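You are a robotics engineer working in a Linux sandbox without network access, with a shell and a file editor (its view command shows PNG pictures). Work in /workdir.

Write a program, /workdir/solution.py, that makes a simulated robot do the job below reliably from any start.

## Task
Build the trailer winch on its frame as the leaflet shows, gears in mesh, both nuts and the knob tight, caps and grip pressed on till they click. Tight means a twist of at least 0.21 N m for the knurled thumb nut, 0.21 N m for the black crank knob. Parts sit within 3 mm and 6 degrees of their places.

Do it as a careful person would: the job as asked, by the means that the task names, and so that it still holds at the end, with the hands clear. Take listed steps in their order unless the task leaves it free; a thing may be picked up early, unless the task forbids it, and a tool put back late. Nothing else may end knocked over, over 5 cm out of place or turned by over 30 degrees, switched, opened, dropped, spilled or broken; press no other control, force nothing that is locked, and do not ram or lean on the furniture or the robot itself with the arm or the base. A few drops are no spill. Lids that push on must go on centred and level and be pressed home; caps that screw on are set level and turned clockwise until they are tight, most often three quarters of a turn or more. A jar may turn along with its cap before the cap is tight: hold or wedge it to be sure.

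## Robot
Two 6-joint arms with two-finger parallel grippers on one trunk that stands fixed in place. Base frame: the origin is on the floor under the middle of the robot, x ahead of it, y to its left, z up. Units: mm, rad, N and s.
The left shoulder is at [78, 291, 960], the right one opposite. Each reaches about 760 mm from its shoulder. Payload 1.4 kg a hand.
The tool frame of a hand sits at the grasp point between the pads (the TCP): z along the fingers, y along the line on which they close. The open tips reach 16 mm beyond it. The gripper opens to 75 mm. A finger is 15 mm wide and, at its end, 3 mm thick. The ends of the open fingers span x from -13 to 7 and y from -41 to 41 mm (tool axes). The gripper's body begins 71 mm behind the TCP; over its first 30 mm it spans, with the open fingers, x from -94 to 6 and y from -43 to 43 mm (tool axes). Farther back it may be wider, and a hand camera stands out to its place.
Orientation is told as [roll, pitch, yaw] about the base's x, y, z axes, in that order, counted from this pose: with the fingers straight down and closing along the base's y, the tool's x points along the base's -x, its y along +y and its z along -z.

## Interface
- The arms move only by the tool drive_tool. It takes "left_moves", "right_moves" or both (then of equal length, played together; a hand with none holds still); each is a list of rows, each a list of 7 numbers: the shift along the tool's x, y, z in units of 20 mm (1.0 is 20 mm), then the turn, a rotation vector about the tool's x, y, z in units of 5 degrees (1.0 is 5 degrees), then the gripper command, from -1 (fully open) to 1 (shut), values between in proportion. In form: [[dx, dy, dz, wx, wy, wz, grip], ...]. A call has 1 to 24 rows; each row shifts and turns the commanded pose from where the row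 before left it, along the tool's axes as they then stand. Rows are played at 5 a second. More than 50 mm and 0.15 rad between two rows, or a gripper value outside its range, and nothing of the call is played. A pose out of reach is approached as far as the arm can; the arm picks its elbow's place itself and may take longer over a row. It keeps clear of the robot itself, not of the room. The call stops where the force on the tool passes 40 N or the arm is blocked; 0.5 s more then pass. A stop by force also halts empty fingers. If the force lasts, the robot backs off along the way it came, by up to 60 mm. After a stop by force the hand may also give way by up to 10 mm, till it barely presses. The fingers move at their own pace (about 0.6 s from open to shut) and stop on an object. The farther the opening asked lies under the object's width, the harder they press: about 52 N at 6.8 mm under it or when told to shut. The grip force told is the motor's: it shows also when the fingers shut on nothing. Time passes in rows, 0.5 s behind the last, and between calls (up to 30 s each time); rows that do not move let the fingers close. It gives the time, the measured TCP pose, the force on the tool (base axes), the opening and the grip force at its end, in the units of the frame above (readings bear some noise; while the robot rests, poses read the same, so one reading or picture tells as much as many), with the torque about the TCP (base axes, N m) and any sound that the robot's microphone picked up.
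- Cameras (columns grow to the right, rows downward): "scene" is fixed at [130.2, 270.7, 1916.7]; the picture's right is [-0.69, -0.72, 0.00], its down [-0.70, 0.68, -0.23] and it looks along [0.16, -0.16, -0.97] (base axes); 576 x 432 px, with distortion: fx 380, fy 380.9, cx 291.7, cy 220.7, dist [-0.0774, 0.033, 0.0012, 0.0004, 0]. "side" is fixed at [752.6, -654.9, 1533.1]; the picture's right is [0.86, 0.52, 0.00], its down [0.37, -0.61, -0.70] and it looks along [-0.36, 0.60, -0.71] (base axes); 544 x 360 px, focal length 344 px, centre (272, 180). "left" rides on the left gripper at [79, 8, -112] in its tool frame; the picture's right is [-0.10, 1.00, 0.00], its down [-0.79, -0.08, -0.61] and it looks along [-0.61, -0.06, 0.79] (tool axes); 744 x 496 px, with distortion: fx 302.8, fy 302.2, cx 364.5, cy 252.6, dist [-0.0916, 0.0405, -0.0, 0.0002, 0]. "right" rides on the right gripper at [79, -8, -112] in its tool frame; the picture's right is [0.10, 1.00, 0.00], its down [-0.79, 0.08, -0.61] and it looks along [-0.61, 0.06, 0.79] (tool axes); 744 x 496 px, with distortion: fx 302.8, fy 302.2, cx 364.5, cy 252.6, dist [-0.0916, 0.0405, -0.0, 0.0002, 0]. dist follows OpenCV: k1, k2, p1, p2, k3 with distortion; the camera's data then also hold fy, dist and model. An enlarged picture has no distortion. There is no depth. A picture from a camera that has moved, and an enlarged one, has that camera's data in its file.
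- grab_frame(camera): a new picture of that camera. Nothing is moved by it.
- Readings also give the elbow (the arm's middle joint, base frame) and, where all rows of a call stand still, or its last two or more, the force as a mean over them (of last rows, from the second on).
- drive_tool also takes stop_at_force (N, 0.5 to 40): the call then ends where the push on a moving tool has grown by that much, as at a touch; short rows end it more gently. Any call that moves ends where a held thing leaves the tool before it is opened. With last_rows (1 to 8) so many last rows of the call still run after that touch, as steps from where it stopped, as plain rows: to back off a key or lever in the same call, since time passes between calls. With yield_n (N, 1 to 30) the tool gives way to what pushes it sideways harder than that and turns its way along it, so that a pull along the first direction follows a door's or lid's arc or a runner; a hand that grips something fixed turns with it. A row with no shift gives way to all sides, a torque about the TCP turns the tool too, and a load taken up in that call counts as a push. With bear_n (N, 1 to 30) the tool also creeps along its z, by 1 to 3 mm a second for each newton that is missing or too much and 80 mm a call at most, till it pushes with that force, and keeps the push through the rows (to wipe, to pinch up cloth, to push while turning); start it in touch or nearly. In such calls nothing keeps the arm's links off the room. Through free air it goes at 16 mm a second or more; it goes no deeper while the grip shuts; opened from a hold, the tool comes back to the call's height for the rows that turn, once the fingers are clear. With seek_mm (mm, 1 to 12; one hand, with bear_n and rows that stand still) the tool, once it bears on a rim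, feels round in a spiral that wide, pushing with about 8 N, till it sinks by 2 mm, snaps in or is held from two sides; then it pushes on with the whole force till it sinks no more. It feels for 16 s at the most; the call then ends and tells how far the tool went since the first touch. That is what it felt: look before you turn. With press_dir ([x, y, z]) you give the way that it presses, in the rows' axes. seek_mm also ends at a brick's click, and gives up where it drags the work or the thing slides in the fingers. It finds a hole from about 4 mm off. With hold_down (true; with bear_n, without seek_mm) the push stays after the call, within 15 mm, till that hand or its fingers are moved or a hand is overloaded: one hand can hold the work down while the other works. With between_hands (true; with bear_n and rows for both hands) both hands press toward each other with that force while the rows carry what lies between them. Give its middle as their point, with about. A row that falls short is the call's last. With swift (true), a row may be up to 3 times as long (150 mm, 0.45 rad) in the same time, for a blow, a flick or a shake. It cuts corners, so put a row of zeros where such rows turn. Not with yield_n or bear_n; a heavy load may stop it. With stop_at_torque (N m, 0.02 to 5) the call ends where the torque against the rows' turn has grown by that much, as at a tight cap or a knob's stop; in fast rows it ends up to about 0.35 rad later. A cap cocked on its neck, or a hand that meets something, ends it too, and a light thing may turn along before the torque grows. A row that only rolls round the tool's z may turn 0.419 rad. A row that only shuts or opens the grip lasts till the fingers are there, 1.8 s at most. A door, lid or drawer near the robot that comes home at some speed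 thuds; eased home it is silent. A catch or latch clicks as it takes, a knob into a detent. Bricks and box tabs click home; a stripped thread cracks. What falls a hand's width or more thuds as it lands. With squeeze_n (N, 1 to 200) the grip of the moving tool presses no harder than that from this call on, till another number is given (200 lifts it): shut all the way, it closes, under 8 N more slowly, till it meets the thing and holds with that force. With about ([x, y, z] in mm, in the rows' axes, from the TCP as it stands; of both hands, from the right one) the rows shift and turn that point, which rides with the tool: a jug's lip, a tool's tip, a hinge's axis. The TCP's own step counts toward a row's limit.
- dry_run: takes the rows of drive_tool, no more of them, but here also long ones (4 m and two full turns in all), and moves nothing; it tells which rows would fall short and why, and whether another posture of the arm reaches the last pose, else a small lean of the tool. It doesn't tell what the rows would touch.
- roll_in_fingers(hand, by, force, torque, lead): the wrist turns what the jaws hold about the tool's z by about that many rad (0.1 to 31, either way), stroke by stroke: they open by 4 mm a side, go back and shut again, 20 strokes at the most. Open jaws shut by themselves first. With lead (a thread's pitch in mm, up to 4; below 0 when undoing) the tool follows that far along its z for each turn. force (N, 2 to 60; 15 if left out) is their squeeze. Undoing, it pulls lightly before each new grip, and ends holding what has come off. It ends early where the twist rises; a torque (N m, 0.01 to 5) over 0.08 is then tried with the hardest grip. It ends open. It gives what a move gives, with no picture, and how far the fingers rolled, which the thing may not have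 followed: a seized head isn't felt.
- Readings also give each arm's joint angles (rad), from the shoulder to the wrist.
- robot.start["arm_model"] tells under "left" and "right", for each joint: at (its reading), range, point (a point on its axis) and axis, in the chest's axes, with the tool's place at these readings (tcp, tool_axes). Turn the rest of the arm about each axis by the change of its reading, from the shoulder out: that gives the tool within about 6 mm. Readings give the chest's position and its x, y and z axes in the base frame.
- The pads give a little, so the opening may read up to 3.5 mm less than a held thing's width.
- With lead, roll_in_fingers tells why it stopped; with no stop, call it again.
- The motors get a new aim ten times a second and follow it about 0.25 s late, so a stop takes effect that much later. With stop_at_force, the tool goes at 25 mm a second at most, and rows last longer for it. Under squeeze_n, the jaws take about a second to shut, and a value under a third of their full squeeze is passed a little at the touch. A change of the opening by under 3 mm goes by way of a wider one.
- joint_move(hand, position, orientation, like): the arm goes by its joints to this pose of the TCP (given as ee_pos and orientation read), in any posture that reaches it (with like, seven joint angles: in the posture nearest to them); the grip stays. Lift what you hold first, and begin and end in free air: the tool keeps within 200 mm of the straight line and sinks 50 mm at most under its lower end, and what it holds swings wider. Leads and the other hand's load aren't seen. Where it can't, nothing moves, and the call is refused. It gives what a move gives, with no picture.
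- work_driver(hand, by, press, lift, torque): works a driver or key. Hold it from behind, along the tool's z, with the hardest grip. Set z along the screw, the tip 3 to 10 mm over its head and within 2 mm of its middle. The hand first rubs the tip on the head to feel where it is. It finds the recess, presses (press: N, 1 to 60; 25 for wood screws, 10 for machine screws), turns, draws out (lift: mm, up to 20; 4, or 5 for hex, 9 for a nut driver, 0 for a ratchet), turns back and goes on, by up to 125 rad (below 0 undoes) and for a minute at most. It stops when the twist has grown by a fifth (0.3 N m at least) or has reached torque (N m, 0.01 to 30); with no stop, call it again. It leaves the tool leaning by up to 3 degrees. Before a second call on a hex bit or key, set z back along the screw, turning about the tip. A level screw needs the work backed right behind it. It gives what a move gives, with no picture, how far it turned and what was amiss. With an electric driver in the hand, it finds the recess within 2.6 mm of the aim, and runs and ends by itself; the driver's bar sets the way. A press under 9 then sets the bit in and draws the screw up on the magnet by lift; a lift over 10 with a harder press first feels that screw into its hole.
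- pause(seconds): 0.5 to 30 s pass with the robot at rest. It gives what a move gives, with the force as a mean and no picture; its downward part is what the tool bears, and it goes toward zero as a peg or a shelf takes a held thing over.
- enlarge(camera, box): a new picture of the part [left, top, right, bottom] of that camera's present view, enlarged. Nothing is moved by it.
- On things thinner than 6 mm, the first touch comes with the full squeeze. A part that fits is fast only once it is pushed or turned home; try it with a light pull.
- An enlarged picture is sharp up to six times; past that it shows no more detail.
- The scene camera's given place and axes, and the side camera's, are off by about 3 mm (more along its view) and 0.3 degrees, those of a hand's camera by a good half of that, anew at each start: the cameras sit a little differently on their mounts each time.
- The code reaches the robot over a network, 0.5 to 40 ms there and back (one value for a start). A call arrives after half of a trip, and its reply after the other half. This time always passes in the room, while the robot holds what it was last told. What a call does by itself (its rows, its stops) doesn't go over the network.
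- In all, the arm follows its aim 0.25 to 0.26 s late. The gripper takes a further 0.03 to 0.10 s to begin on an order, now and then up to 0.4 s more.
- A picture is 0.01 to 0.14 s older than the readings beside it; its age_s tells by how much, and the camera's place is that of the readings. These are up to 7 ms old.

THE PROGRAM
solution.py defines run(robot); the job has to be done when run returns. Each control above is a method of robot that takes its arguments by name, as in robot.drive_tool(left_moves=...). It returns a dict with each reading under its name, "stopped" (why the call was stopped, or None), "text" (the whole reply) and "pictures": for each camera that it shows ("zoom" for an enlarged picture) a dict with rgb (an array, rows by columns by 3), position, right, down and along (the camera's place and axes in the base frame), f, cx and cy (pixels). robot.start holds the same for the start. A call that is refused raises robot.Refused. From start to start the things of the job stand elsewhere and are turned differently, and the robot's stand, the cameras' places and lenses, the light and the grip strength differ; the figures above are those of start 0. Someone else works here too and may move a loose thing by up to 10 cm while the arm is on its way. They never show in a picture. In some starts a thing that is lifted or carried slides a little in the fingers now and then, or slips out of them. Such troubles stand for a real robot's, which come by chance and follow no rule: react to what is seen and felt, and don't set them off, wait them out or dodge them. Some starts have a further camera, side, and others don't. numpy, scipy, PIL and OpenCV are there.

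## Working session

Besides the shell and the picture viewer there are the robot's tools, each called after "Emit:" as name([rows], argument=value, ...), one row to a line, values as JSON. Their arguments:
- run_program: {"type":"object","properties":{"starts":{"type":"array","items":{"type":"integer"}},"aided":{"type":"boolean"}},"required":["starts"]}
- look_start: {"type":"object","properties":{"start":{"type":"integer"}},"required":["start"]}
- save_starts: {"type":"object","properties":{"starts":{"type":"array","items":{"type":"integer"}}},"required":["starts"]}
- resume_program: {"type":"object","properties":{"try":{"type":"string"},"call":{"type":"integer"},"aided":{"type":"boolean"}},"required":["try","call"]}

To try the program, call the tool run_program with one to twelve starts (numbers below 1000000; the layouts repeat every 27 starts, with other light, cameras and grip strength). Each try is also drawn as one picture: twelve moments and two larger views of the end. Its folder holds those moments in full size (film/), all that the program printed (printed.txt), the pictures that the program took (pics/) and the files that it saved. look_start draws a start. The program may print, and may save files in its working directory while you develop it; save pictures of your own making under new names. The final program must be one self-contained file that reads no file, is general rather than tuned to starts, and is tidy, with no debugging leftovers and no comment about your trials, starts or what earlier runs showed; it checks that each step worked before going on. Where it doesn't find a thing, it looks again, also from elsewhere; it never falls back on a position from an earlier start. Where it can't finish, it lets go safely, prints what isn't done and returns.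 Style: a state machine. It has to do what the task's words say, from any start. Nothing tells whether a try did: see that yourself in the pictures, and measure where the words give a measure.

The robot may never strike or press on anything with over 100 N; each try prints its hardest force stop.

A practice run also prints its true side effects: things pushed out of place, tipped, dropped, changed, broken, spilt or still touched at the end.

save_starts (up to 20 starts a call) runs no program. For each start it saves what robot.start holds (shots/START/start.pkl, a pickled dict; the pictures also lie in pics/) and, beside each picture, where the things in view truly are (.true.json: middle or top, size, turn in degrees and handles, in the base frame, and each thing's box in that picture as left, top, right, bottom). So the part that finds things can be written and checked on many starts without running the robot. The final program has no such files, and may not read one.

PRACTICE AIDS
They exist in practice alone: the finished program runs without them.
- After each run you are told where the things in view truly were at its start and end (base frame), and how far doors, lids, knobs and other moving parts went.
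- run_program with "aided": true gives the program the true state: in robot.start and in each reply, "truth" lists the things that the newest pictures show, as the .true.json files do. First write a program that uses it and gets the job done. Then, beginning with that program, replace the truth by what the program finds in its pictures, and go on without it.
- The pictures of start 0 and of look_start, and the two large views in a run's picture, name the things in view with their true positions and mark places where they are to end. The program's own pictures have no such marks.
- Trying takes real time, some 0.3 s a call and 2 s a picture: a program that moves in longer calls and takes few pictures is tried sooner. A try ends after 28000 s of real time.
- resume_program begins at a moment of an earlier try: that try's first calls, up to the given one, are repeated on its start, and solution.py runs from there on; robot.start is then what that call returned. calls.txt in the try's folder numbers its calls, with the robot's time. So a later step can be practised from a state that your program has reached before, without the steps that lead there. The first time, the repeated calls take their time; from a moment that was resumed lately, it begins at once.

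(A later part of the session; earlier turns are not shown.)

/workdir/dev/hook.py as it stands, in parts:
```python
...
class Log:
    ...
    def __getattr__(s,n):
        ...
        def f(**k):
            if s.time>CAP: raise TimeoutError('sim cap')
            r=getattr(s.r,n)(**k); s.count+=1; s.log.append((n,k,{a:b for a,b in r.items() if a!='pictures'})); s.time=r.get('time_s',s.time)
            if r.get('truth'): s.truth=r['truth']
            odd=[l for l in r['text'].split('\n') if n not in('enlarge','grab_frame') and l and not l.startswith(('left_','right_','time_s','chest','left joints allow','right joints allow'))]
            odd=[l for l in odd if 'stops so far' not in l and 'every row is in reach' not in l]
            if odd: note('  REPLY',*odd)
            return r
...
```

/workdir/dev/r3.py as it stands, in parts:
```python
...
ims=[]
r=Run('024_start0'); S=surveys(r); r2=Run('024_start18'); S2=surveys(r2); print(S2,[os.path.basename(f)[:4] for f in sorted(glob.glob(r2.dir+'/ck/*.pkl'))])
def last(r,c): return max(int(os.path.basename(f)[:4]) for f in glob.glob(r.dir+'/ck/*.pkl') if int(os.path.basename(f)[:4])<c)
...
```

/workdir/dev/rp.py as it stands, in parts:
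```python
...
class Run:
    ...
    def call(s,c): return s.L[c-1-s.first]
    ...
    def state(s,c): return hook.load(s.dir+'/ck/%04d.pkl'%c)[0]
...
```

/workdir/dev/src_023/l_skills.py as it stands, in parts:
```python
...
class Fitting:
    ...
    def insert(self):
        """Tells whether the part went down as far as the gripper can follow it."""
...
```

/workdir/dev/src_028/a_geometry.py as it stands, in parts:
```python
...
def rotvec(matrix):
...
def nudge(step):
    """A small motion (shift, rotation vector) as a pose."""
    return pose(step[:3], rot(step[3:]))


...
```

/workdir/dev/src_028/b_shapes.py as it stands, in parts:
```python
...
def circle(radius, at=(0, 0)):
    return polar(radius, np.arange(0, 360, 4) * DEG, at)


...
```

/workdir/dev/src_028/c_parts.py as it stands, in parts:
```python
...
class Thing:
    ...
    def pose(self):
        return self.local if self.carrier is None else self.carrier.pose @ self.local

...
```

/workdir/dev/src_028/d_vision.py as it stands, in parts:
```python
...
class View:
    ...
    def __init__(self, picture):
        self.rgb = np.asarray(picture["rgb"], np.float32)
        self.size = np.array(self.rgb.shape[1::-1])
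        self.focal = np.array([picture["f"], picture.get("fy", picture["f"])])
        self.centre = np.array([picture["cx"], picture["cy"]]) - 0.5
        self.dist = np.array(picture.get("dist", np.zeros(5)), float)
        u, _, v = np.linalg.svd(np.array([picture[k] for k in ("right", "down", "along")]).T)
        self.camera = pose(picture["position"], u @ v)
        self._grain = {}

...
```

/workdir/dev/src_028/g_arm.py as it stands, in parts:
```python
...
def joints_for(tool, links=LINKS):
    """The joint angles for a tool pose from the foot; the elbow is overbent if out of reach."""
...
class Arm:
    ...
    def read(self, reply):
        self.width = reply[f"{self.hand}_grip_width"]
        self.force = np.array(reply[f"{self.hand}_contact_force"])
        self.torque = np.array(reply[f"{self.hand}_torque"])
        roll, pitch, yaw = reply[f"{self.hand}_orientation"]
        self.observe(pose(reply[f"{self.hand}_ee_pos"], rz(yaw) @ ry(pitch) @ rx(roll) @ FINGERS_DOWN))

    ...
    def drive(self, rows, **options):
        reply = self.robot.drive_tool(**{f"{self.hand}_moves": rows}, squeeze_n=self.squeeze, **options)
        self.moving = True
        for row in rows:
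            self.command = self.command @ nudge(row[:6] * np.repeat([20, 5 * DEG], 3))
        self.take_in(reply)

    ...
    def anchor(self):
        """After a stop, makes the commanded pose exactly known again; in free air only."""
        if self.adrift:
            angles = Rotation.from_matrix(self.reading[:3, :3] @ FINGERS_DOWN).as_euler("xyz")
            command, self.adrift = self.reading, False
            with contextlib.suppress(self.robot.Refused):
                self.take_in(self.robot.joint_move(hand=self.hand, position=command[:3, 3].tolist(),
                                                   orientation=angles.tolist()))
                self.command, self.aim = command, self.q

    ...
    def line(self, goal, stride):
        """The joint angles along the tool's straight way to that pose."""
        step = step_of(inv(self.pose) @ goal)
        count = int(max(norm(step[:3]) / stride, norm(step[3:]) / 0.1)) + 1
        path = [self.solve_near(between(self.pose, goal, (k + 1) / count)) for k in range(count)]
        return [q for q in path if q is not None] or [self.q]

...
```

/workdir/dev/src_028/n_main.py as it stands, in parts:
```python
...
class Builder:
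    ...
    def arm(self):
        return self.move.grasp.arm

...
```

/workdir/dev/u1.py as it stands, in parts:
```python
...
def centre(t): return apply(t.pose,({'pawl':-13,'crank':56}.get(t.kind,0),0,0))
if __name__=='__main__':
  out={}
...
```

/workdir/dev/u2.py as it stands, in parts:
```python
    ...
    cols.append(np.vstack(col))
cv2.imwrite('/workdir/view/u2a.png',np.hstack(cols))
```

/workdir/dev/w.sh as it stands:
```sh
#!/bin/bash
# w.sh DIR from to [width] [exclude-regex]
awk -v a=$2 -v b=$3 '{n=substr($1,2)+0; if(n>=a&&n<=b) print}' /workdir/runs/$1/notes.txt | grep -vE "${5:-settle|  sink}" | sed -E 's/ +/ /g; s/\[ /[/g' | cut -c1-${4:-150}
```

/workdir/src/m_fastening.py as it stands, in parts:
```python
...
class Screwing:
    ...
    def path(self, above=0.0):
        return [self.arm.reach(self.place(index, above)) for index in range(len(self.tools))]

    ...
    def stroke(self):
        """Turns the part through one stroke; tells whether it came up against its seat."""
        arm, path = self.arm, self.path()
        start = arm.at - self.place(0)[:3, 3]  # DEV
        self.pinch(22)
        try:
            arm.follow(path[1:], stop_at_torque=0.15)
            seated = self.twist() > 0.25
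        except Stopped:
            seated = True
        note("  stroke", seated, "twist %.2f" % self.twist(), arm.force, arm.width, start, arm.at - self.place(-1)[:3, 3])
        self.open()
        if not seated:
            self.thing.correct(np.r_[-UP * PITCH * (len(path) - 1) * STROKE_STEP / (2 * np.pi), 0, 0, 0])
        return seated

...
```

```bash
cd /workdir; cat src/i_routes.py
```

```text
from h_scene import *


# ------------------------------------------------------ clearance and routes

def skin(shape, stride):
    """Points all over a shape's solids."""
    def ticks(low, high):
        return np.linspace(low, high, int((high - low) / stride) + 2)

    points = []
    for box in shape.boxes:
        grid = np.array(list(itertools.product(*map(ticks, box[:3], box[3:]))))
        points.append(grid[np.any((grid == box[:3]) | (grid == box[3:]), 1)])
    for x, y, radius, foot, top in shape.rods:
        rim = polar(radius, ticks(0, 2 * np.pi * radius) / radius, (x, y))
        points.append([(*p, z) for p in rim for z in ticks(foot, top)])
    return np.vstack(points)


def finger_skin():
    points = []
    for z in (16, 12, 8, 3, -3, -10, -17, -25, -33, -42, -52, -66):
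        back, thick = (np.interp(-z, -FINGER[:, 0], FINGER[:, k]) for k in (1, 2))
        for x in np.linspace(back, 7, int((7 - back) / 7) + 3):
            points += [(x, y, z) for y in np.linspace(0, thick, 2 + int(thick / 8) * (x in (back, 7)))]
    return np.array(points)


FINGER_SKIN = finger_skin()
PALM_SKIN = skin(SHAPES["palm"], 11)
# The joint that each ball rides on (6 is the tool), its centre there, and its radius.
ARM_BALLS = np.array([
    *((1, 0, 0, z, 52) for z in range(60, 241, 60)),
    *((2, 0, 0, z, 52) for z in range(0, 251, 50)), (3, -66, 0, 80, 38), (5, 0, 0, 0, 42),
    (5, 0, 0, 50, 40), *((6, x, y, -72, 26) for x in (-78, -12) for y in (-46, 0, 46)),
    (6, 86, 0, -123, 30), (6, 40, 0, -115, 26), *((6, x, y, z, 22) for x, z in ((-22, -30), (0, 0))
                                                  for y in (-28, 28))])
ARMS_APART = 15.0
PARKED = np.array([1.5, 0.05, 1.68, 1.4, 0, 0])


@functools.cache
def part_skin(kind):
    return skin(SHAPES[kind], 8)


def gripper_skin(width):
    finger = FINGER_SKIN + (0, width / 2, 0)
    return np.vstack([finger, finger * (1, -1, 1), PALM_SKIN])


def clearance(points, things, horizon=40.0):
    """The least distance between the points and the things, if it is under the horizon."""
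    least = horizon
    for thing in things:
        local = apply(inv(thing.pose), points)
        low, high = thing.shape.bounds
        reach = max(least, 0)
        near = local[np.all((local > low - reach) & (local < high + reach), 1)]
        if len(near):
            least = min(least, thing.shape.distance(near).min())
    return least


def balls(frames):
    """Balls, as centre and radius, that hold the forearm, the wrist and the gripper."""
    joints = frames[ARM_BALLS[:, 0]]
    centres = np.einsum("nij,nj->ni", joints[:, :3, :3], ARM_BALLS[:, 1:4]) + joints[:, :3, 3]
    return np.c_[centres, ARM_BALLS[:, 4]]


def gap_between(a, b):
    return (cdist(a[:, :3], b[:, :3]) - a[:, 3:] - b[:, 3]).min()


def swept(arm, path):
    """The balls that the arm fills on its way: truly, and, far aside, as the robot reckons."""
    aside = raised(arm.foot, 5000)
    return np.vstack([balls(frames) for q in path for frames in (arm.frames(q), aside @ chain(q))])


def partner_balls(arm):
    other = arm.partner
    out = swept(other, [other.q])
    if other.held:
        load = apply(other.held.pose, part_skin(other.held.kind))[::5]
        out = np.vstack([out, np.c_[load, np.zeros(len(load))]])
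    return out


def column(arm, tool, height):
    """The joints along the way straight up from a pose."""
    count = int(height / 25) + 1
    path = [arm.solve_near(raised(tool, height * k / count), EASY_ELBOW) for k in range(1, count + 1)]
    return [q for q in path if q is not None] if height else []


def sweep(a, b):
    """Joint angles from one posture to another, in rows that start and end gently."""
    frames = [chain(q)[-1] for q in np.linspace(a, b, 5)]
    steps = np.array([step_of(inv(p) @ q) for p, q in itertools.pairwise(frames)])
    count = int(4 * max(norm(steps[:, :3]).max() / 38, norm(steps[:, 3:]).max() / 0.13)) + 1
    shares = (np.arange(count + 1) + 0.5).clip(max=count) / count
    return list(a + (b - a) * shares[:, None])


def plan_route(scene, arm, goal):
    """A way up, across and down to these joint angles."""
    cloud = gripper_skin(max(arm.width, arm.opening))[::3]
    if arm.held:
        cloud = np.vstack([cloud, apply(arm.held.local, part_skin(arm.held.kind))])
    things = scene.obstacles(arm.held)
    start, end = arm.pose, arm.frames(goal)[-1]

    def room(q):
        points = apply(arm.frames(q)[-1], cloud)
        return min(clearance(points, things), points[:, 2].min() - BENCH_Z)

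    choices = []
    for level in (0, *range(810, 1100, 35)):
        up = [arm.q, *column(arm, start, max(level - start[2, 3], 0))]
        down = [goal, *column(arm, end, max(level - end[2, 3], 0))]
        across = sweep(up[-1], down[-1])
        checked = np.linspace(up[-1], down[-1], 2 * len(across))
        wanted = min(22.0, 4 + norm(start[:3, 3] - end[:3, 3]) / 4 + 100 * norm(goal - arm.q))
        choices.append((min(map(room, checked)), up[1:] + across + down[-2::-1]))
        if choices[-1][0] >= wanted:
            break
    note("  route", arm.hand, np.round([c[0] for c in choices]))
    return max(choices, key=lambda choice: choice[0])[1]


def parked(arm):
    return PARKED * (arm.side, 1, 1, 1, 1, 1)


def make_way(scene, arm, keep_off):
    """Draws the arm back toward its parking place until it is clear of these balls."""
    if gap_between(swept(arm, [arm.q]), keep_off) > ARMS_APART:
        return
    other = partner_balls(arm)
    away = unit((arm.at - arm.partner.at) * (1, 1, 0))
    if gap_between(swept(arm, plan_route(scene, arm, parked(arm))), other) < 5:
        arm.slide(shifted(arm.pose, 50 * away + 30 * UP), 25)
    path = plan_route(scene, arm, parked(arm))
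    clear = [gap_between(swept(arm, [q]), keep_off) > ARMS_APART + 20 for q in path[:-1]] + [True]
    note("  make way", arm.hand, clear.index(True) + 1, "of", len(path))
    arm.follow(path[:clear.index(True) + 1])


def travel(scene, arm, goal, then=()):
    """Takes the arm to these joint angles; the other one makes way for that and for what follows."""
    arm.anchor()
    path = plan_route(scene, arm, goal)
    make_way(scene, arm.partner, swept(arm, [*path, *then]))
    arm.follow(path)
```

```bash
cd /workdir; dev/w.sh 028_start20 735 781 170 'xxxx' | tail -48; echo; dev/w.sh 028_start23 675 693 170 xxxx | tail -20
```

```text
[738 1245] settle [2.5 -0.6 24.4 -5.7 0.5 -2.7] miss 7.5 dz -5.8 [-1. -14. 24. -14. 1. -2.]
[739 1248] settle [1.6 -6.1 25.3 -7.7 -2.5 3.1] miss 5.4 dz -3.4 [-1. -16. 25. -16. 0. -1.]
[740 1251] settle [2.6 -5.7 27. -6.7 -0.2 0.8] miss 6.4 dz -4.1 [0. -18. 25. -18. 0. -0.]
[741 1254] settle [0.5 -5. 25.3 -5.8 1.8 0.7] miss 6.1 dz -4.0 [1. -19. 25. -20. 1. -0.]
[742 1257] settle [-0.2 -7.7 27.9 -10.6 -0.6 0.7] miss 5.2 dz -3.4 [1. -21. 25. -23. 1. 0.]
[743 1259] settle [-0.2 -2.8 27.9 -6.1 -1.8 -0.7] miss 7.8 dz -5.6 [0. -21. 25. -24. -0. -0.]
[744 1262] settle [0.3 -5.7 24.5 -1.5 0. 2. ] miss 6.5 dz -3.5 [1. -22. 25. -24. -0. 1.]
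[745 1265] settle [0.4 -4.5 28.8 -2.8 -1.6 1.5] miss 8.1 dz -5.1 [1. -23. 25. -24. -1. 1.]
[746 1268] settle [2.7 -6.1 27.7 -5.6 -0.1 4.6] miss 6.9 dz -4.1 [2. -24. 25. -25. -1. 3.]
[748 1276] stroke False twist 0.05 [2.3 1.8 -1.5] 28.6 [-5.13 -1.99 -4.1 ] [0.54 -3.35 -10.43]
[751 1283] settle [2.4 -5.6 45.1 -10.3 -4. -1.6] miss 12.1 dz -8.6 [2. -24. 25. -25. -1. 3.]
[752 1286] settle [-0. -1.3 31.7 -6.7 0.6 -1.2] miss 9.7 dz -7.3 [2. -23. 25. -25. -1. 2.]
[753 1288] settle [1.5 -3.9 25.5 -1.4 -0.7 -3.2] miss 7.3 dz -4.5 [2. -24. 25. -24. -1. 1.]
[754 1291] settle [-0.7 -4.9 33.6 -9.3 0.2 1.7] miss 8.6 dz -6.1 [2. -25. 25. -25. -1. 2.]
[755 1294] settle [-0.3 -6. 29.5 -3.9 2.3 -0.9] miss 7.6 dz -4.6 [2. -25. 25. -25. 0. 1.]
[756 1297] settle [0.5 -0.4 36.6 -9.5 -2.1 -0.2] miss 11.4 dz -8.9 [2. -24. 25. -25. -1. 1.]
[757 1299] settle [-1.8 -0.4 27.8 -2.4 -0.3 -2.2] miss 9.3 dz -6.7 [1. -23. 25. -25. -1. 0.]
[758 1302] settle [1.3 -3.5 32.9 -5. 2.7 -0. ] miss 9.6 dz -6.6 [1. -23. 25. -25. 0. 0.]
[759 1305] settle [0.6 -1.6 35.8 -7.9 0.8 1. ] miss 10.9 dz -8.2 [1. -23. 25. -25. 1. 0.]
[760 1308] MISHAP Stopped("something is in the hand's way") 
[760 1308] CHECKPOINT recover nut
[763 1312] CHECKPOINT inspect nut
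[766 1314] fit ['nut'] 238 sup 0.43 odd 20.9 [0.71 1.96 -6.14 -0.22 0.21 0.06] 
[766 1314] fit ['nut'] 238 sup 0.43 odd 4.4 [0.7 1.95 -6.66 -0.37 0.6 0.31] wide
[766 1314] TRUTH nut err [3.54 3.55 -2.92] yaw 0.0 [470.0, -45.0, 850.0] [843.0, 857.0] lean 0.1
[767 1314] fit ['nut'] 231 sup 0.14 odd 23.8 [-2.05 1.75 -1.01 1.8 -0.51 0.26] 
[767 1314] fit ['nut'] 231 sup 0.36 odd 12.1 [-1.95 3.42 -1.38 -0.24 0.09 0.2 ] wide
[767 1314] fit ['nut'] 229 sup 0.36 odd 0.5 [-0.13 0.02 -0.57 -0.07 0.02 -0.35] 
[767 1314] TRUTH nut err [2.23 3.08 0.47] yaw 0.0 [470.0, -45.0, 850.0] [843.0, 857.0] lean 0.5
[767 1314] CHECK nut[np.True_, np.True_] [-0.09 -1.38 5.21 0.34 -0.28 5.46] [-2.1 -1.5 -1. ] 44.3
[767 1314] CHECKPOINT screw nut
[767 1314] strokes right 176 tilt 10.000000000000028 None
[767 1314] route right [23.]
[770 1318] fit ['nut'] 236 sup 0.36 odd 9.3 [-1.04 -1.9 -1.94 -1.03 -1.19 1.7 ] 
[770 1318] fit ['nut'] 236 sup 0.36 odd 2.9 [-1.02 -1.9 -2.14 -0.95 -1.54 1.98] wide
[770 1318] TRUTH nut err [3.15 2.13 -0.15] yaw 0.0 [470.0, -45.0, 850.0] [843.0, 857.0] lean 0.4
[770 1318] height 4.59
[771 1319] settle [2.2 -33.4 27.1 23. -2.1 2.2] miss 12.9 dz 8.6 [0. 0. 0. 0. 0. 0.]
[772 1322] settle [1.4 -25.9 50.8 -29.2 -1.9 2.5] miss 3.7 dz -0.8 [1. -6. 6. -6. -1. 1.]
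[773 1325] settle [0.6 -19. 45.7 -21.3 0.9 2.4] miss 5.6 dz -2.7 [1. -12. 12. -12. -0. 2.]
[774 1328] settle [1.3 -18.7 50.9 -20.7 3.5 0.2] miss 7.6 dz -4.2 [1. -17. 17. -17. 1. 2.]
[775 1330] settle [1.6 -10.1 35.3 -5.5 -1.8 1.2] miss 7.9 dz -4.0 [2. -20. 22. -18. 0. 2.]
[776 1333] settle [2.2 -10.5 37.2 -14.5 -0.4 -2. ] miss 6.6 dz -4.4 [3. -24. 25. -23. 0. 1.]
[777 1336] settle [1.5 -7.6 31.2 -3.8 -1.8 1.1] miss 7.5 dz -4.1 [3. -25. 25. -24. -1. 2.]
[778 1339] settle [-2.1 -0.9 24.1 0.3 2.5 0. ] miss 8.2 dz -5.5 [2. -24. 25. -22. 0. 2.]
[779 1341] settle [2.6 -2.5 26. -4.4 -2.9 0.3] miss 7.3 dz -5.2 [3. -24. 25. -23. -1. 2.]
[780 1344] MISHAP Stopped("something is in the hand's way") 
[780 1344] CHECKPOINT recover nut

[682 1066] fit ['frame'] 46 sup 0.20 odd 6.2 [0.38 -1.18 -0.24 0.12 0.63 -0.09] 
[682 1066] fit ['nut'] 203 sup 0.38 odd 3.5 [0.75 -0.66 3.6 0.69 0.24 0.15] 
[682 1066] fit ['nut'] 203 sup 0.38 odd 2.1 [0.76 -0.66 4.4 0.67 0.3 0.16] wide
[682 1066] TRUTH nut err [-2.7 -7.52 -0.63] yaw 0.0 [523.0, 165.0, 863.0] [856.0, 870.0] lean 0.3
[683 1066] fit ['frame'] 219 sup 0.60 odd 11.9 [0.49 -0.79 0.09 -0.01 0.17 0.07] 
[683 1066] fit ['nut'] 214 sup 0.36 odd 1.6 [-0.02 0.02 -1.23 0.28 -0.39 -0.08] 
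[683 1066] fit ['nut'] 214 sup 0.36 odd 0.5 [-0.05 0.02 -1.6 0.61 -0.61 -0.33] wide
[683 1066] TRUTH nut err [-2.31 -7.25 -0.05] yaw 0.0 [523.0, 165.0, 863.0] [856.0, 870.0] lean 0.4
[683 1066] off [-1.63 -1.96 7.08 -0.32 0.11 -0.21] sd [0.3 0.32 0.41]
[683 1066] settle [0.2 17.3 -40.6 31.4 3.7 3.9] miss 0.9 dz 2.1 [4. 11. -15. 14. -2. 2.]
[684 1070] settle [-0.3 10.8 -24.6 8.1 0. -0.4] miss 3.1 dz 1.3 [4. 14. -20. 17. -2. 2.]
[685 1072] settle [-3.1 4.6 -9.2 2.6 3.3 -1.3] miss 1.5 dz 0.1 [2. 16. -23. 17. -1. 1.]
[686 1075] settle [0.7 7.8 -35.3 15.2 -1.7 2.9] miss 3.4 dz 5.6 [3. 18. -25. 22. -1. 3.]
[687 1078] settle [0.1 5.9 -13.3 -2.2 0.8 -0.8] miss 3.4 dz 0.8 [2. 19. -25. 20. -1. 2.]
[688 1081] settle [-0. 5.7 -19.6 3.2 1. 2.1] miss 3.2 dz 2.5 [2. 21. -25. 20. -0. 3.]
[689 1084] settle [-1.6 2.3 -12.4 -1. 2.2 -4.3] miss 3.0 dz 2.2 [2. 21. -25. 19. 0. 1.]
[690 1086] settle [0.5 2.7 -24.2 9.2 -1.7 1.7] miss 2.7 dz 5.1 [2. 21. -25. 22. -0. 2.]
[691 1089] settle [1.1 8. -24.7 9.1 0.4 -1.9] miss 3.1 dz 2.6 [2. 23. -25. 24. -0. 1.]
[692 1092] MISHAP Stopped("something is in the hand's way") 
[692 1092] CHECKPOINT recover nut
```

```bash
cd /workdir; dev/w.sh 028_start20 690 738 150 'fit |TRUTH|route' | tail -70
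```

```text
[693 1152] off [-0.21 -0.86 26.4 0.58 -0.15 -0.07] sd [0.41 0.31 0.57]
[697 1155] off [-0.04 -0.01 9. -0.04 0.16 0.05] sd [0.32 0.21 0.25]
[697 1155] settle [-1.2 8.8 -31.5 35.9 3. -2. ] miss 2.4 dz 4.0 [-2. 0. 4. -6. 0. -4.]
[698 1158] settle [-0.3 1.1 0.2 7.3 1.3 -0.3] miss 2.0 dz -0.5 [-2. 1. 4. -3. 1. -4.]
[699 1161] settle [0.7 -1.8 2.1 -0.9 1.2 0.8] miss 0.7 dz 0.4 [-1. -0. 5. -3. 1. -3.]
[700 1164] settle [1.1 -7. 9.4 -7.6 -0.8 -0.9] miss 0.6 dz 0.9 [-1. -3. 8. -6. 1. -3.]
[701 1167] settle [-1.5 -2.6 2.7 -2.1 3.1 -2.4] miss 0.2 dz 0.7 [-1. -4. 9. -7. 2. -4.]
[701 1167] lined up [-0.25 1.38 16.44 0.82 0.36 0.06] [2. 1.2 0.2] 28.2
[702 1168] sink 11.2 left 3.3
[703 1168] sink 11.2 left 2.0
[703 1168] sunk [0.78 -0.12 7.16 -0.04 -0.03 -0.05] [-2.9 -2.3 1.7] 28.2
[704 1170] nudged [1.59 0.33 7.34 0.13 -0.03 -0.1 ] [3. 2.4 2.1] 28.2
[707 1171] off [0.39 0.92 -3.41 0.15 -0.15 -0.13] sd [0.3 0.19 0.26]
[709 1175] CHECKPOINT inspect nut
[712 1176] CHECK nut[np.True_, np.True_] [0.44 -0.02 7.52 0.16 0. 4.17] [0.5 -0.6 -0.7] 38.4
[712 1176] CHECKPOINT screw nut
[712 1176] strokes right 176 tilt 10.000000000000028 None
[716 1186] height 7.82
[717 1187] settle [-0.9 -5.1 -3.4 18.2 -0.7 0. ] miss 4.6 dz 3.2 [-1. -4. 9. -7. 2. -4.]
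[718 1190] settle [-1.1 -0.7 -0.4 1.8 0.5 1.2] miss 0.7 dz 0.5 [-2. -4. 8. -6. 2. -3.]
[720 1198] stroke False twist 0.08 [0.9 1.7 -1. ] 28.9 [-0.04 -0.55 0.47] [0.27 -1.85 -1.23]
[723 1205] settle [-0.8 -7.2 33. -6.2 0.2 0.7] miss 8.0 dz -4.9 [-2. -4. 8. -6. 2. -3.]
[724 1208] settle [-0.1 -12.5 25.2 -13.8 -1.5 0.4] miss 2.1 dz -0.6 [-2. -9. 14. -11. 1. -3.]
[726 1216] stroke False twist 0.07 [2.5 2.2 -0.9] 28.5 [-1.47 -1.36 -0.55] [0.3 -2.36 -5.28]
[729 1223] settle [0.8 -12.1 40.5 -15.4 -2.3 -0.9] miss 7.1 dz -4.5 [-2. -9. 14. -11. 1. -3.]
[730 1226] settle [0.1 -10.3 21.7 -4.8 -0.9 1.5] miss 3.6 dz -0.7 [-2. -12. 19. -12. 1. -2.]
[731 1229] settle [0.3 -6.7 17.4 -6.1 1. 0. ] miss 2.7 dz -1.3 [-1. -14. 24. -14. 1. -2.]
[733 1237] stroke False twist 0.07 [3. 1.5 0.2] 28.5 [-2.15 -1.07 -1.31] [1.49 -3.25 -5.4 ]
[738 1245] height 6.61
[738 1245] settle [2.5 -0.6 24.4 -5.7 0.5 -2.7] miss 7.5 dz -5.8 [-1. -14. 24. -14. 1. -2.]
```

```bash
cd /workdir/dev; cat > u5.py <<'E'
from rp import *
name,hand,c0,c1=sys.argv[1],sys.argv[2],int(sys.argv[3]),int(sys.argv[4])
r=Run(name); ck=max(int(f[-8:-4]) for f in glob.glob(r.dir+'/ck/*.pkl') if int(f[-8:-4])<c0)
b=r.state(ck); arm=b.scene.arms[hand=='right']; cmd=arm.command
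print('errors',arm.errors[:6]*57.3,arm.errors[10:18])
for c in range(ck+1,c1+1):
    n,k,rep=r.call(c)
    if n=='joint_move' and k['hand']==hand: cmd=pose(k['position'],Rotation.from_euler('xyz',k['orientation']).as_matrix()@FINGERS_DOWN); print(c,'joint_move')
    if n!='drive_tool': continue
    arm.read(rep)
    if hand+'_moves' in k:
        Q=[]
        for row in k[hand+'_moves']: cmd=cmd@nudge(row[:6]*np.repeat([20,5*DEG],3)); Q.append(joints_for(inv(arm.foot)@cmd))
        Q=np.array(Q)
        if c>=c0: print(c,len(Q),'t%.1f'%rep['time_s'],'min',Q.min(0)[2:],'max',Q.max(0)[3:],'q-cmd',((arm.q-Q[-1])*1e3).round(),'mm',(arm.reading[:3,3]-cmd[:3,3]).round(1),[l[:70] for l in rep['text'].split('\n') if l and not l.startswith(('left_','right_','time_s','chest','left joints','right joints'))])
    if rep['stopped']: cmd=arm.reading
E
python3 u5.py 028_start20 right 713 740 | sed -E 's/ +/ /g'
```

```text
errors [-0.48 -0.62 0.1 1.7 1.87 -0.88] [10.85 1.88 -3.36 -0. -0.01 -0.25 -0.71 -0.12]
713 24 t1182.6 min [ 0.78 1.34 -0.01 -0.82] max [1.44 0.12 1.8 ] q-cmd [ -8. -25. 29. -15. -7. 2.] mm [ 1.5 -4.8 3.8] []
714 8 t1184.7 min [ 0.76 1.38 0.13 -1.49] max [ 1.45 0.16 -0.94] q-cmd [ -5. -24. 8. 2. -11. 7.] mm [ 1.3 -4. 9.2] []
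717 4 t1187.4 min [ 0.86 1.27 0.14 -1.48] max [ 1.34 0.16 -1.48] q-cmd [-2. 4. 11. 5. -8. -4.] mm [-2. -4.4 -4.6] []
718 11 t1190.1 min [ 0.92 1.24 0.13 -1.49] max [ 1.28 0.17 -1.47] q-cmd [-2. -5. 8. -5. 3. -3.] mm [ 0.1 -0.9 -0.1] []
719 2 t1191.8 min [ 0.94 1.26 0.15 -1.48] max [ 1.26 0.15 -1.48] q-cmd [ -3. -7. 18. -15. 2. -2.] mm [ 0.3 -1. -1.4] []
720 24 t1197.9 min [ 0.92 1.09 -0.21 -1.33] max [1.27 0.13 1.54] q-cmd [ 2. -3. 25. -37. 8. -14.] mm [ 1. 3.2 -4.6] []
721 2 t1199.0 min [ 0.97 1.24 -0.21 1.53] max [ 1.24 -0.21 1.53] q-cmd [-1. -3. 9. -8. 3. -5.] mm [-0.2 -0.1 -0.7] []
722 24 t1204.3 min [ 0.92 1.09 -0.2 -1.49] max [1.27 0.16 1.54] q-cmd [ -8. 3. 31. -22. -7. 3.] mm [ 0.5 -6. -8.8] []
723 1 t1205.1 min [ 0.95 1.27 0.16 -1.49] max [ 1.27 0.16 -1.49] q-cmd [ -8. 2. 33. -23. -7. 4.] mm [ 0.3 -6. -8.9] []
724 11 t1207.8 min [ 0.92 1.24 0.13 -1.49] max [ 1.28 0.17 -1.47] q-cmd [ -2. -16. 33. -19. 1. -3.] mm [-1.4 -1.9 -0.9] []
725 2 t1209.5 min [ 0.96 1.25 0.15 -1.48] max [ 1.25 0.15 -1.48] q-cmd [ -1. -6. 27. -29. 1. -4.] mm [ 0.9 0.3 -3.9] []
726 24 t1216.1 min [ 0.92 1.09 -0.21 -1.33] max [1.27 0.13 1.54] q-cmd [ 2. 1. 30. -44. 5. -14.] mm [ 1.2 2.6 -7.9] []
727 2 t1217.2 min [ 0.96 1.24 -0.21 1.53] max [ 1.24 -0.21 1.53] q-cmd [ 0. -15. 41. -32. 1. -2.] mm [-1.5 -0.6 -3.5] []
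728 24 t1222.6 min [ 0.92 1.09 -0.19 -1.49] max [1.27 0.16 1.54] q-cmd [ -6. -7. 46. -36. -11. 2.] mm [ 0.8 -5.5 -7.9] []
729 1 t1223.3 min [ 0.95 1.27 0.16 -1.49] max [ 1.27 0.16 -1.49] q-cmd [ -6. -8. 46. -38. -10. 3.] mm [ 1.1 -5.2 -7.7] []
730 11 t1226.0 min [ 0.92 1.24 0.13 -1.49] max [ 1.28 0.17 -1.47] q-cmd [ -2. -19. 36. -16. 1. -2.] mm [-2.5 -2.5 -0.3] []
731 11 t1229.0 min [ 0.91 1.24 0.13 -1.49] max [ 1.28 0.17 -1.47] q-cmd [ -1. -19. 37. -18. 2. -2.] mm [-2.4 -1.9 -0.5] []
732 2 t1230.7 min [ 0.95 1.26 0.15 -1.48] max [ 1.26 0.15 -1.48] q-cmd [ -1. -14. 39. -35. 1. -8.] mm [ 0.4 -0.1 -3.4] []
733 24 t1237.2 min [ 0.91 1.09 -0.21 -1.33] max [1.28 0.13 1.54] q-cmd [ 1. -6. 43. -53. 1. -16.] mm [ 1.2 1.2 -8. ] []
734 2 t1238.3 min [ 0.96 1.24 -0.21 1.52] max [ 1.24 -0.21 1.52] q-cmd [ -1. -17. 43. -27. 3. -3.] mm [-2.6 -1.5 -2.8] []
735 24 t1243.7 min [ 0.91 1.09 -0.19 -1.49] max [1.28 0.16 1.54] q-cmd [ -3. -9. 50. -39. -9. 3.] mm [-0.4 -3.9 -8.1] []
736 1 t1244.4 min [ 0.94 1.27 0.16 -1.49] max [ 1.27 0.16 -1.49] q-cmd [ -3. -8. 48. -37. -8. 3.] mm [-0.6 -4. -8.3] []
739 11 t1248.4 min [ 0.91 1.24 0.13 -1.49] max [ 1.28 0.17 -1.47] q-cmd [ 0. -21. 49. -22. -1. 1.] mm [-4.5 -3.2 -3. ] []
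740 11 t1251.2 min [ 0.91 1.24 0.13 -1.5 ] max [ 1.28 0.17 -1.47] q-cmd [ 2. -22. 52. -23. 0. -0.] mm [-5.2 -2.4 -3.1] []
```

```bash
cd /workdir/dev; cat > u6.py <<'E'
from rp import *
W,H=900,150; rows=[]
for name in sys.argv[2:]:
    r=Run(name); b=r.state(0); ims=[]
    for arm in b.scene.arms:
        hand=arm.hand; cmd=arm.command; im=np.full((H,W,3),255,np.uint8); X=lambda c:int(c*W/1600)
        for v in(-5,0,5): cv2.line(im,(0,75-v*8),(W,75-v*8),(200,200,200))
        for c in range(0,1600,100): cv2.putText(im,str(c),(X(c),148),0,.3,(0,0,0))
        cv2.putText(im,name+hand,(2,12),0,.4,(0,0,0))
        for c in range(1,len(r.L)+1):
            n,k,rep=r.call(c)
            if n=='joint_move' and k['hand']==hand: cmd=pose(k['position'],Rotation.from_euler('xyz',k['orientation']).as_matrix()@FINGERS_DOWN); cv2.line(im,(X(c),0),(X(c),H),(0,0,0))
            if n!='drive_tool': continue
            arm.read(rep)
            if hand+'_moves' in k:
                for row in k[hand+'_moves']: cmd=cmd@nudge(row[:6]*np.repeat([20,5*DEG],3))
                R=np.array(k[hand+'_moves'])
                if 'stop_at_torque' in k: cv2.circle(im,(X(c),135),1,(200,0,200),-1)
                if len(R)==11 and R[4,:6]@R[5,:6]<0:
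                    for v,col in zip(arm.reading[:3,3]-cmd[:3,3],((0,0,255),(0,160,0),(255,0,0))): cv2.circle(im,(X(c),int(75-8*v)),1,col,-1)
            if rep['stopped']: cmd=arm.reading
        ims.append(im)
    rows.append(np.hstack(ims))
cv2.imwrite('/workdir/view/'+sys.argv[1],np.vstack(rows))
E
python3 u6.py u6a.png 028_start{20,23,5,7,8,17,21,24}; python3 - <<'E'
import sys; sys.path.insert(0,'/workdir/dev')
from rp import *
r=Run('028_start20'); print(r.call(722)[2]['text']); print({k:v for k,v in r.call(720)[1].items() if 'moves' not in k}); print(np.array(r.call(720)[1]['right_moves'])[[0,1,2,-3,-2,-1]])
E
```

```text
time_s: 1204.3
left_ee_pos: [380.6, 155.9, 976.8]
left_orientation: [0.232, -1.089, -1.447]
left_contact_force: [1.1, 0.6, -0.7]
left_torque: [0.06, 0.05, 0.02]
left_grip_width: 75.0
left_grip_force: 0.0
left_joint angles: [0.099, -0.161, 0.0, 2.274, 0.283, 0.66, -0.827]
left_elbow: [34.8, 301.4, 1220.7]
right_ee_pos: [465.2, -44.3, 865.1]
right_orientation: [-0.009, -0.15, 2.087]
right_contact_force: [2.8, 1.9, -0.5]
right_torque: [0.0, -0.02, 0.01]
right_grip_width: 44.0
right_grip_force: 0.2
right_joint angles: [0.602, 0.892, 0.0, 0.981, 1.246, 1.422, -1.484]
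right_elbow: [246.5, -172.9, 1125.6]
right joints allow a turn about the tool's z of: [1.047, -0.524]
chest position: [0.0, 0.1, 960.0]
chest axes: [[1.0, 0.0, 0.0], [0.0, 1.0, 0.0], [0.0, 0.0, 1.0]]
{'squeeze_n': 22, 'stop_at_torque': 0.15}
[[-0.08 -0.18  0.19  0.38  0.09  1.56  1.  ]
 [-0.01  0.    0.    0.28 -0.01  1.59  1.  ]
 [ 0.12 -0.04 -0.02  0.15 -0.    0.86  1.  ]
 [-0.01  0.    0.    0.28 -0.01  1.56  1.  ]
 [-0.01  0.    0.    0.28 -0.01  1.56  1.  ]
 [ 0.    0.    0.    0.    0.    0.    1.  ]]
```

View /workdir/view/u6a.png

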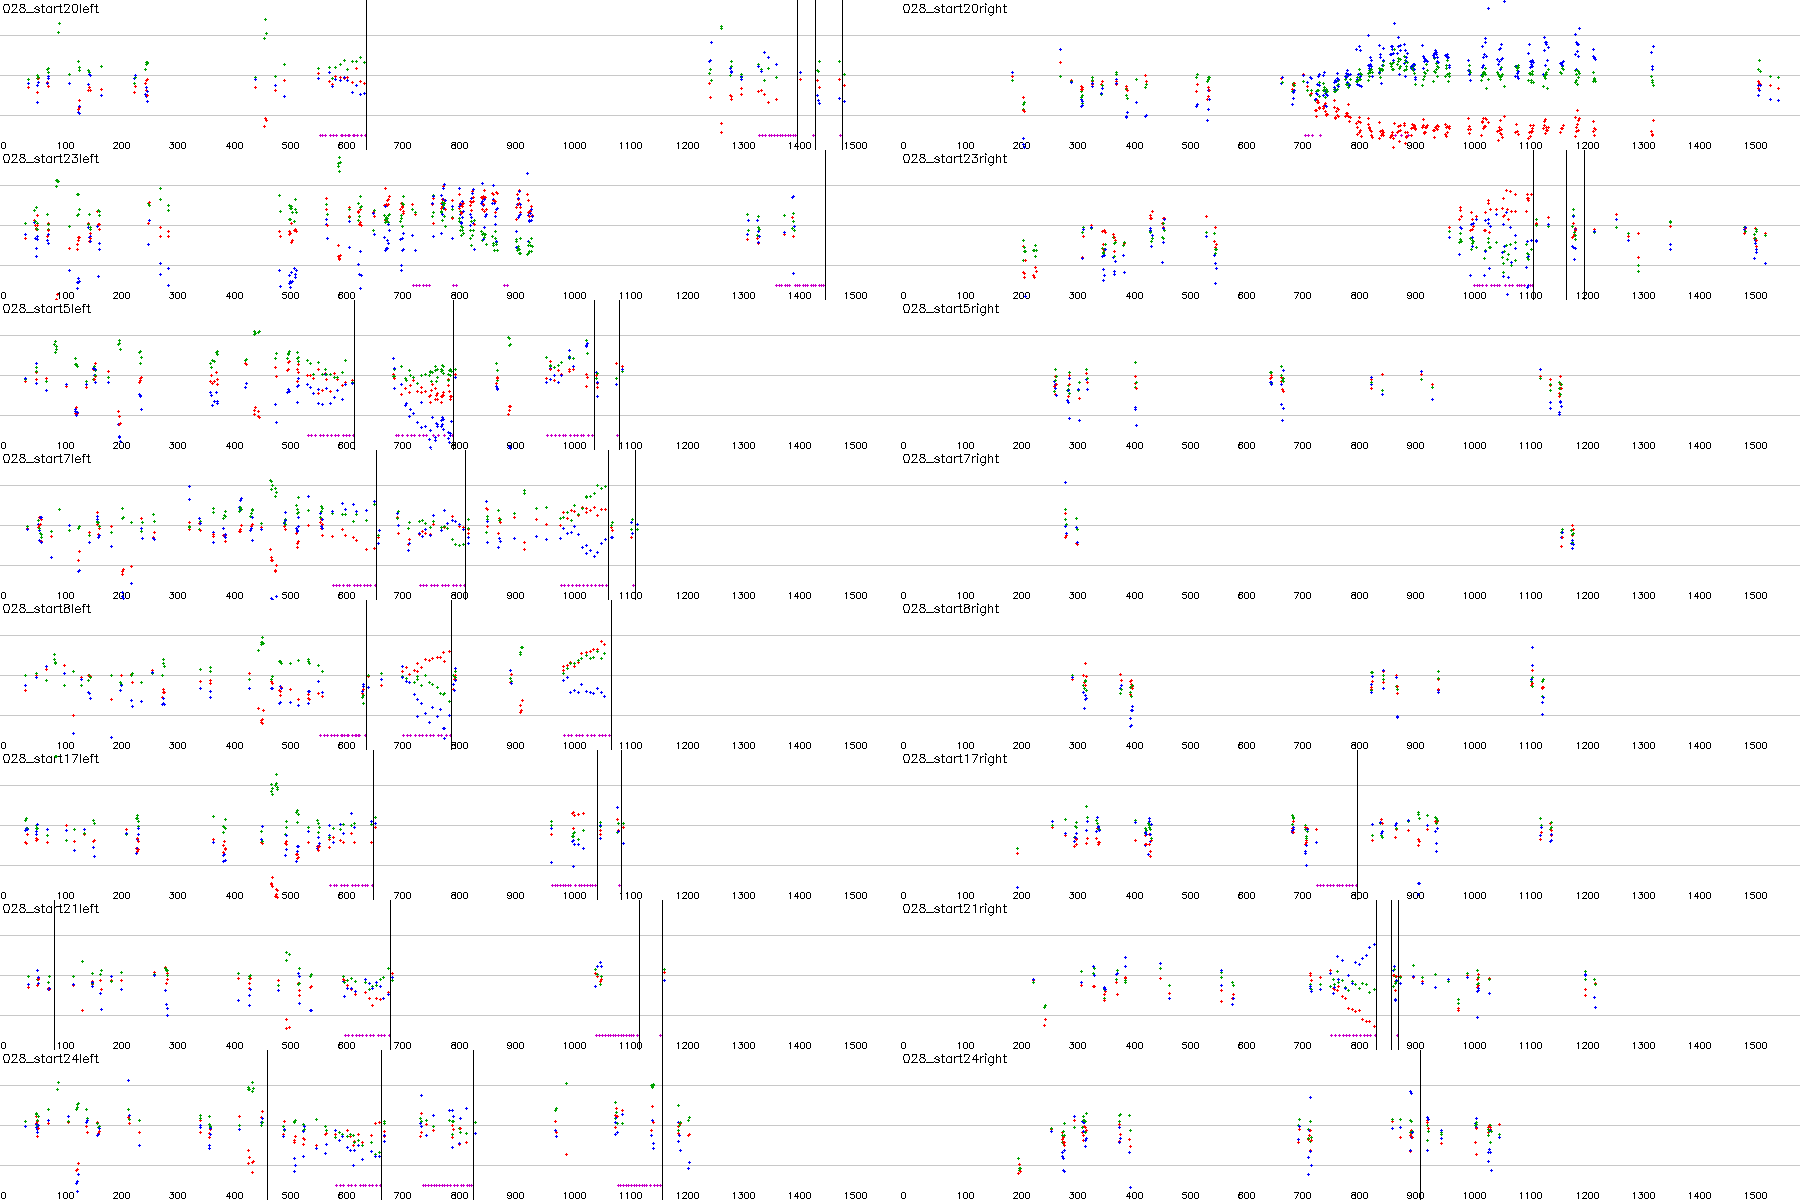

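```bash
cd /workdir/dev; cat > u7.py <<'E'
from rp import *
def test(name,hand,f):
    r=RUNS[name]; arm=ST[name].scene.arms[hand=='right']; cmd=C0[name,hand]; E=[]
    for c in range(1,len(r.L)+1):
        n,k,rep=r.call(c)
        if n=='joint_move' and k['hand']==hand: cmd=pose(k['position'],Rotation.from_euler('xyz',k['orientation']).as_matrix()@FINGERS_DOWN)
        if n!='drive_tool': continue
        ro,pi,ya=rep[hand+'_orientation']; rd=pose(rep[hand+'_ee_pos'],rz(ya)@ry(pi)@rx(ro)@FINGERS_DOWN)
        if hand+'_moves' in k:
            R=np.array(k[hand+'_moves'])
            for row in R: cmd=f(cmd,row[:6])
            if len(R)==11 and R[4,:6]@R[5,:6]<0: E.append(np.r_[rd[:3,3]-cmd[:3,3],rotvec(rd@inv(cmd))*1e3])
        if rep['stopped']: cmd=rd
    E=np.array(E); return np.sqrt((E[:,:3]**2).sum(1).mean()),np.sqrt((E[:,3:]**2).sum(1).mean())
U=np.repeat([20,5*DEG],3)
F={'plain':lambda c,r:c@nudge(r*U),'r2':lambda c,r:c@nudge(r.round(2)*U),'r3':lambda c,r:c@nudge(r.round(3)*U),'r4':lambda c,r:c@nudge(r.round(4)*U),
 'f16':lambda c,r:c@nudge(r.astype(np.float16).astype(float)*U),
 'rotfirst':lambda c,r:c@nudge(r*U*(0,0,0,1,1,1))@nudge(r*U*(1,1,1,0,0,0)),
 'pos.1':lambda c,r:(lambda p:pose(p[:3,3].round(1),p[:3,:3]))(c@nudge(r*U))}
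RUNS={n:Run('028_start%d'%n) for n in(20,23,5,8,21)}; ST={n:r.state(0) for n,r in RUNS.items()}; C0={(n,a.hand):a.command for n in ST for a in ST[n].scene.arms}
if __name__=='__main__':
  for k,f in F.items(): print(k,' '.join('%.1f/%.0f'%test(n,h,f) for n in RUNS for h in SIDES))
E
python3 u7.py
```

```text
plain 7.1/21 6.6/8 7.5/22 7.0/16 7.4/19 3.8/11 7.1/19 3.9/11 5.8/16 4.8/14
r2 8.6/20 25.5/78 21.2/38 10.0/20 10.4/35 4.0/10 11.1/28 3.8/13 8.2/20 4.4/21
r3 7.0/21 6.4/8 7.5/23 7.0/16 7.4/19 3.7/11 7.3/20 4.0/11 6.0/16 4.7/14
r4 7.1/21 6.6/8 7.5/22 6.9/16 7.3/19 3.8/11 7.1/19 3.9/11 5.8/16 4.8/14
f16 7.1/21 6.6/8 7.4/22 6.9/16 7.4/19 3.7/11 7.1/20 4.0/11 5.8/16 4.7/13
rotfirst 448.7/21 872.4/8 879.1/22 682.2/16 355.4/19 149.8/11 343.1/19 215.8/11 330.2/16 202.0/14
pos.1 7.1/21 9.0/8 7.7/22 6.6/16 7.1/19 3.8/11 7.3/19 4.4/11 7.2/16 4.4/14
```

```bash
cd /workdir/dev; cat > u8.py <<'E'
from rp import *
U=np.repeat([20,5*DEG],3); np.set_printoptions(precision=0)
for name in sys.argv[1:]:
    r=Run(name); b=r.state(0); JM=[]
    for arm in b.scene.arms:
        hand=arm.hand; cmd=arm.command; B=[[] for _ in range(6)]; S=[]; last=None; t=0
        for c in range(1,len(r.L)+1):
            n,k,rep=r.call(c); dt=rep.get('time_s',t)-t; t+=dt
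            if n=='joint_move' and k['hand']==hand: cmd=pose(k['position'],Rotation.from_euler('xyz',k['orientation']).as_matrix()@FINGERS_DOWN); JM.append(dt)
            if n!='drive_tool': continue
            arm.read(rep)
            if hand+'_moves' in k:
                R=np.array(k[hand+'_moves']); Q=[]
                for row in R: cmd=cmd@nudge(row[:6]*U); Q.append(joints_for(inv(arm.foot)@cmd))
                Q=np.array(Q); e=(arm.q-Q[-1])*1e3
                if len(R)==11 and R[4,:6]@R[5,:6]<0:
                    if last is not None and last[0]==c-1: S.append(e-last[1])
                    last=c,e
                elif len(R)>3 and c<550:
                    d=Q[-1]-Q[-4]
                    for j in range(6):
                        if .03<abs(d[j])<.12: B[j].append(-e[j]*np.sign(d[j]))
            if rep['stopped']: cmd=arm.reading
        print(name,hand,'band',np.array([np.median(x) for x in B]),'scatter',np.std(S,0)/1.41,len(S))
    print('   joint_move',np.round(JM,1).tolist())
E
python3 u8.py 028_start{20,23,5,7,8,17,21,24,26,19} | sed -E 's/ +/ /g; s/\. / /g'
```

```text
028_start20 left band [ 3 14 8 12 12 8.] scatter [1 1 2 3 2 1.] 24
028_start20 right band [ 5 16 7 13 12 6.] scatter [1 2 4 3 2 2.] 188
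 joint_move [0.7, 0.8, 0.7, 0.8]
028_start23 left band [ 7 11 1 13 10 -2.] scatter [2 4 9 6 2 2.] 126
028_start23 right band [ 2 16 5 8 11 5.] scatter [1 3 9 6 2 2.] 63
 joint_move [0.7, 0.7, 0.8, 0.8]
028_start5 left band [ 5 12 8 11 10 11.] scatter [1 2 6 5 1 2.] 69
028_start5 right band [ 5 16 10 13 5 11.] scatter [2 2 5 4 2 1.] 23
 joint_move [0.7, 0.7, 0.7, 0.7]
028_start7 left band [ 6 14 8 17 8 6.] scatter [2 2 6 4 2 2.] 52
028_start7 right band [ 3 17 8 8 11 5.] scatter [1 2 4 3 3 1.] 7
 joint_move [0.7, 0.8, 0.7, 0.8]
028_start8 left band [ 1 13 9 13 11 8.] scatter [1 2 3 3 1 2.] 35
028_start8 right band [ 6 17 12 12 10 8.] scatter [1 2 3 3 2 1.] 20
 joint_move [0.8, 0.8, 0.7]
028_start17 left band [ 4 13 3 10 8 4.] scatter [1 2 4 4 2 2.] 37
028_start17 right band [ 4 15 7 11 10 9.] scatter [1 3 4 2 2 1.] 33
 joint_move [0.7, 0.8, 0.8, 0.7]
028_start21 left band [ 4 12 9 10 7 7.] scatter [1 2 2 3 2 2.] 16
028_start21 right band [ 3 17 10 10 7 6.] scatter [2 2 3 3 2 1.] 22
 joint_move [0.8, 0.8, 0.8, 0.8, 0.8, 2.4, 0.8]
028_start24 left band [ 4 14 9 12 10 6.] scatter [1 2 6 4 2 2.] 45
028_start24 right band [ 2 17 5 9 12 10.] scatter [2 2 6 5 2 2.] 37
 joint_move [0.7, 0.8, 0.7, 0.7, 0.8]
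028_start26 left band [ 4 15 7 13 8 6.] scatter [1 1 2 3 2 2.] 15
028_start26 right band [ 5 19 6 11 11 7.] scatter [1 2 3 3 2 1.] 15
 joint_move [0.8, 0.9, 0.9, 0.8, 0.8, 0.8, 0.9, 0.8, 0.8, 0.8]
028_start19 left band [ 4 14 6 14 8 4.] scatter [2 2 3 3 2 2.] 30
028_start19 right band [ 4 15 11 10 8 10.] scatter [1 1 3 3 1 2.] 18
 joint_move [0.7, 0.7, 0.7]
```

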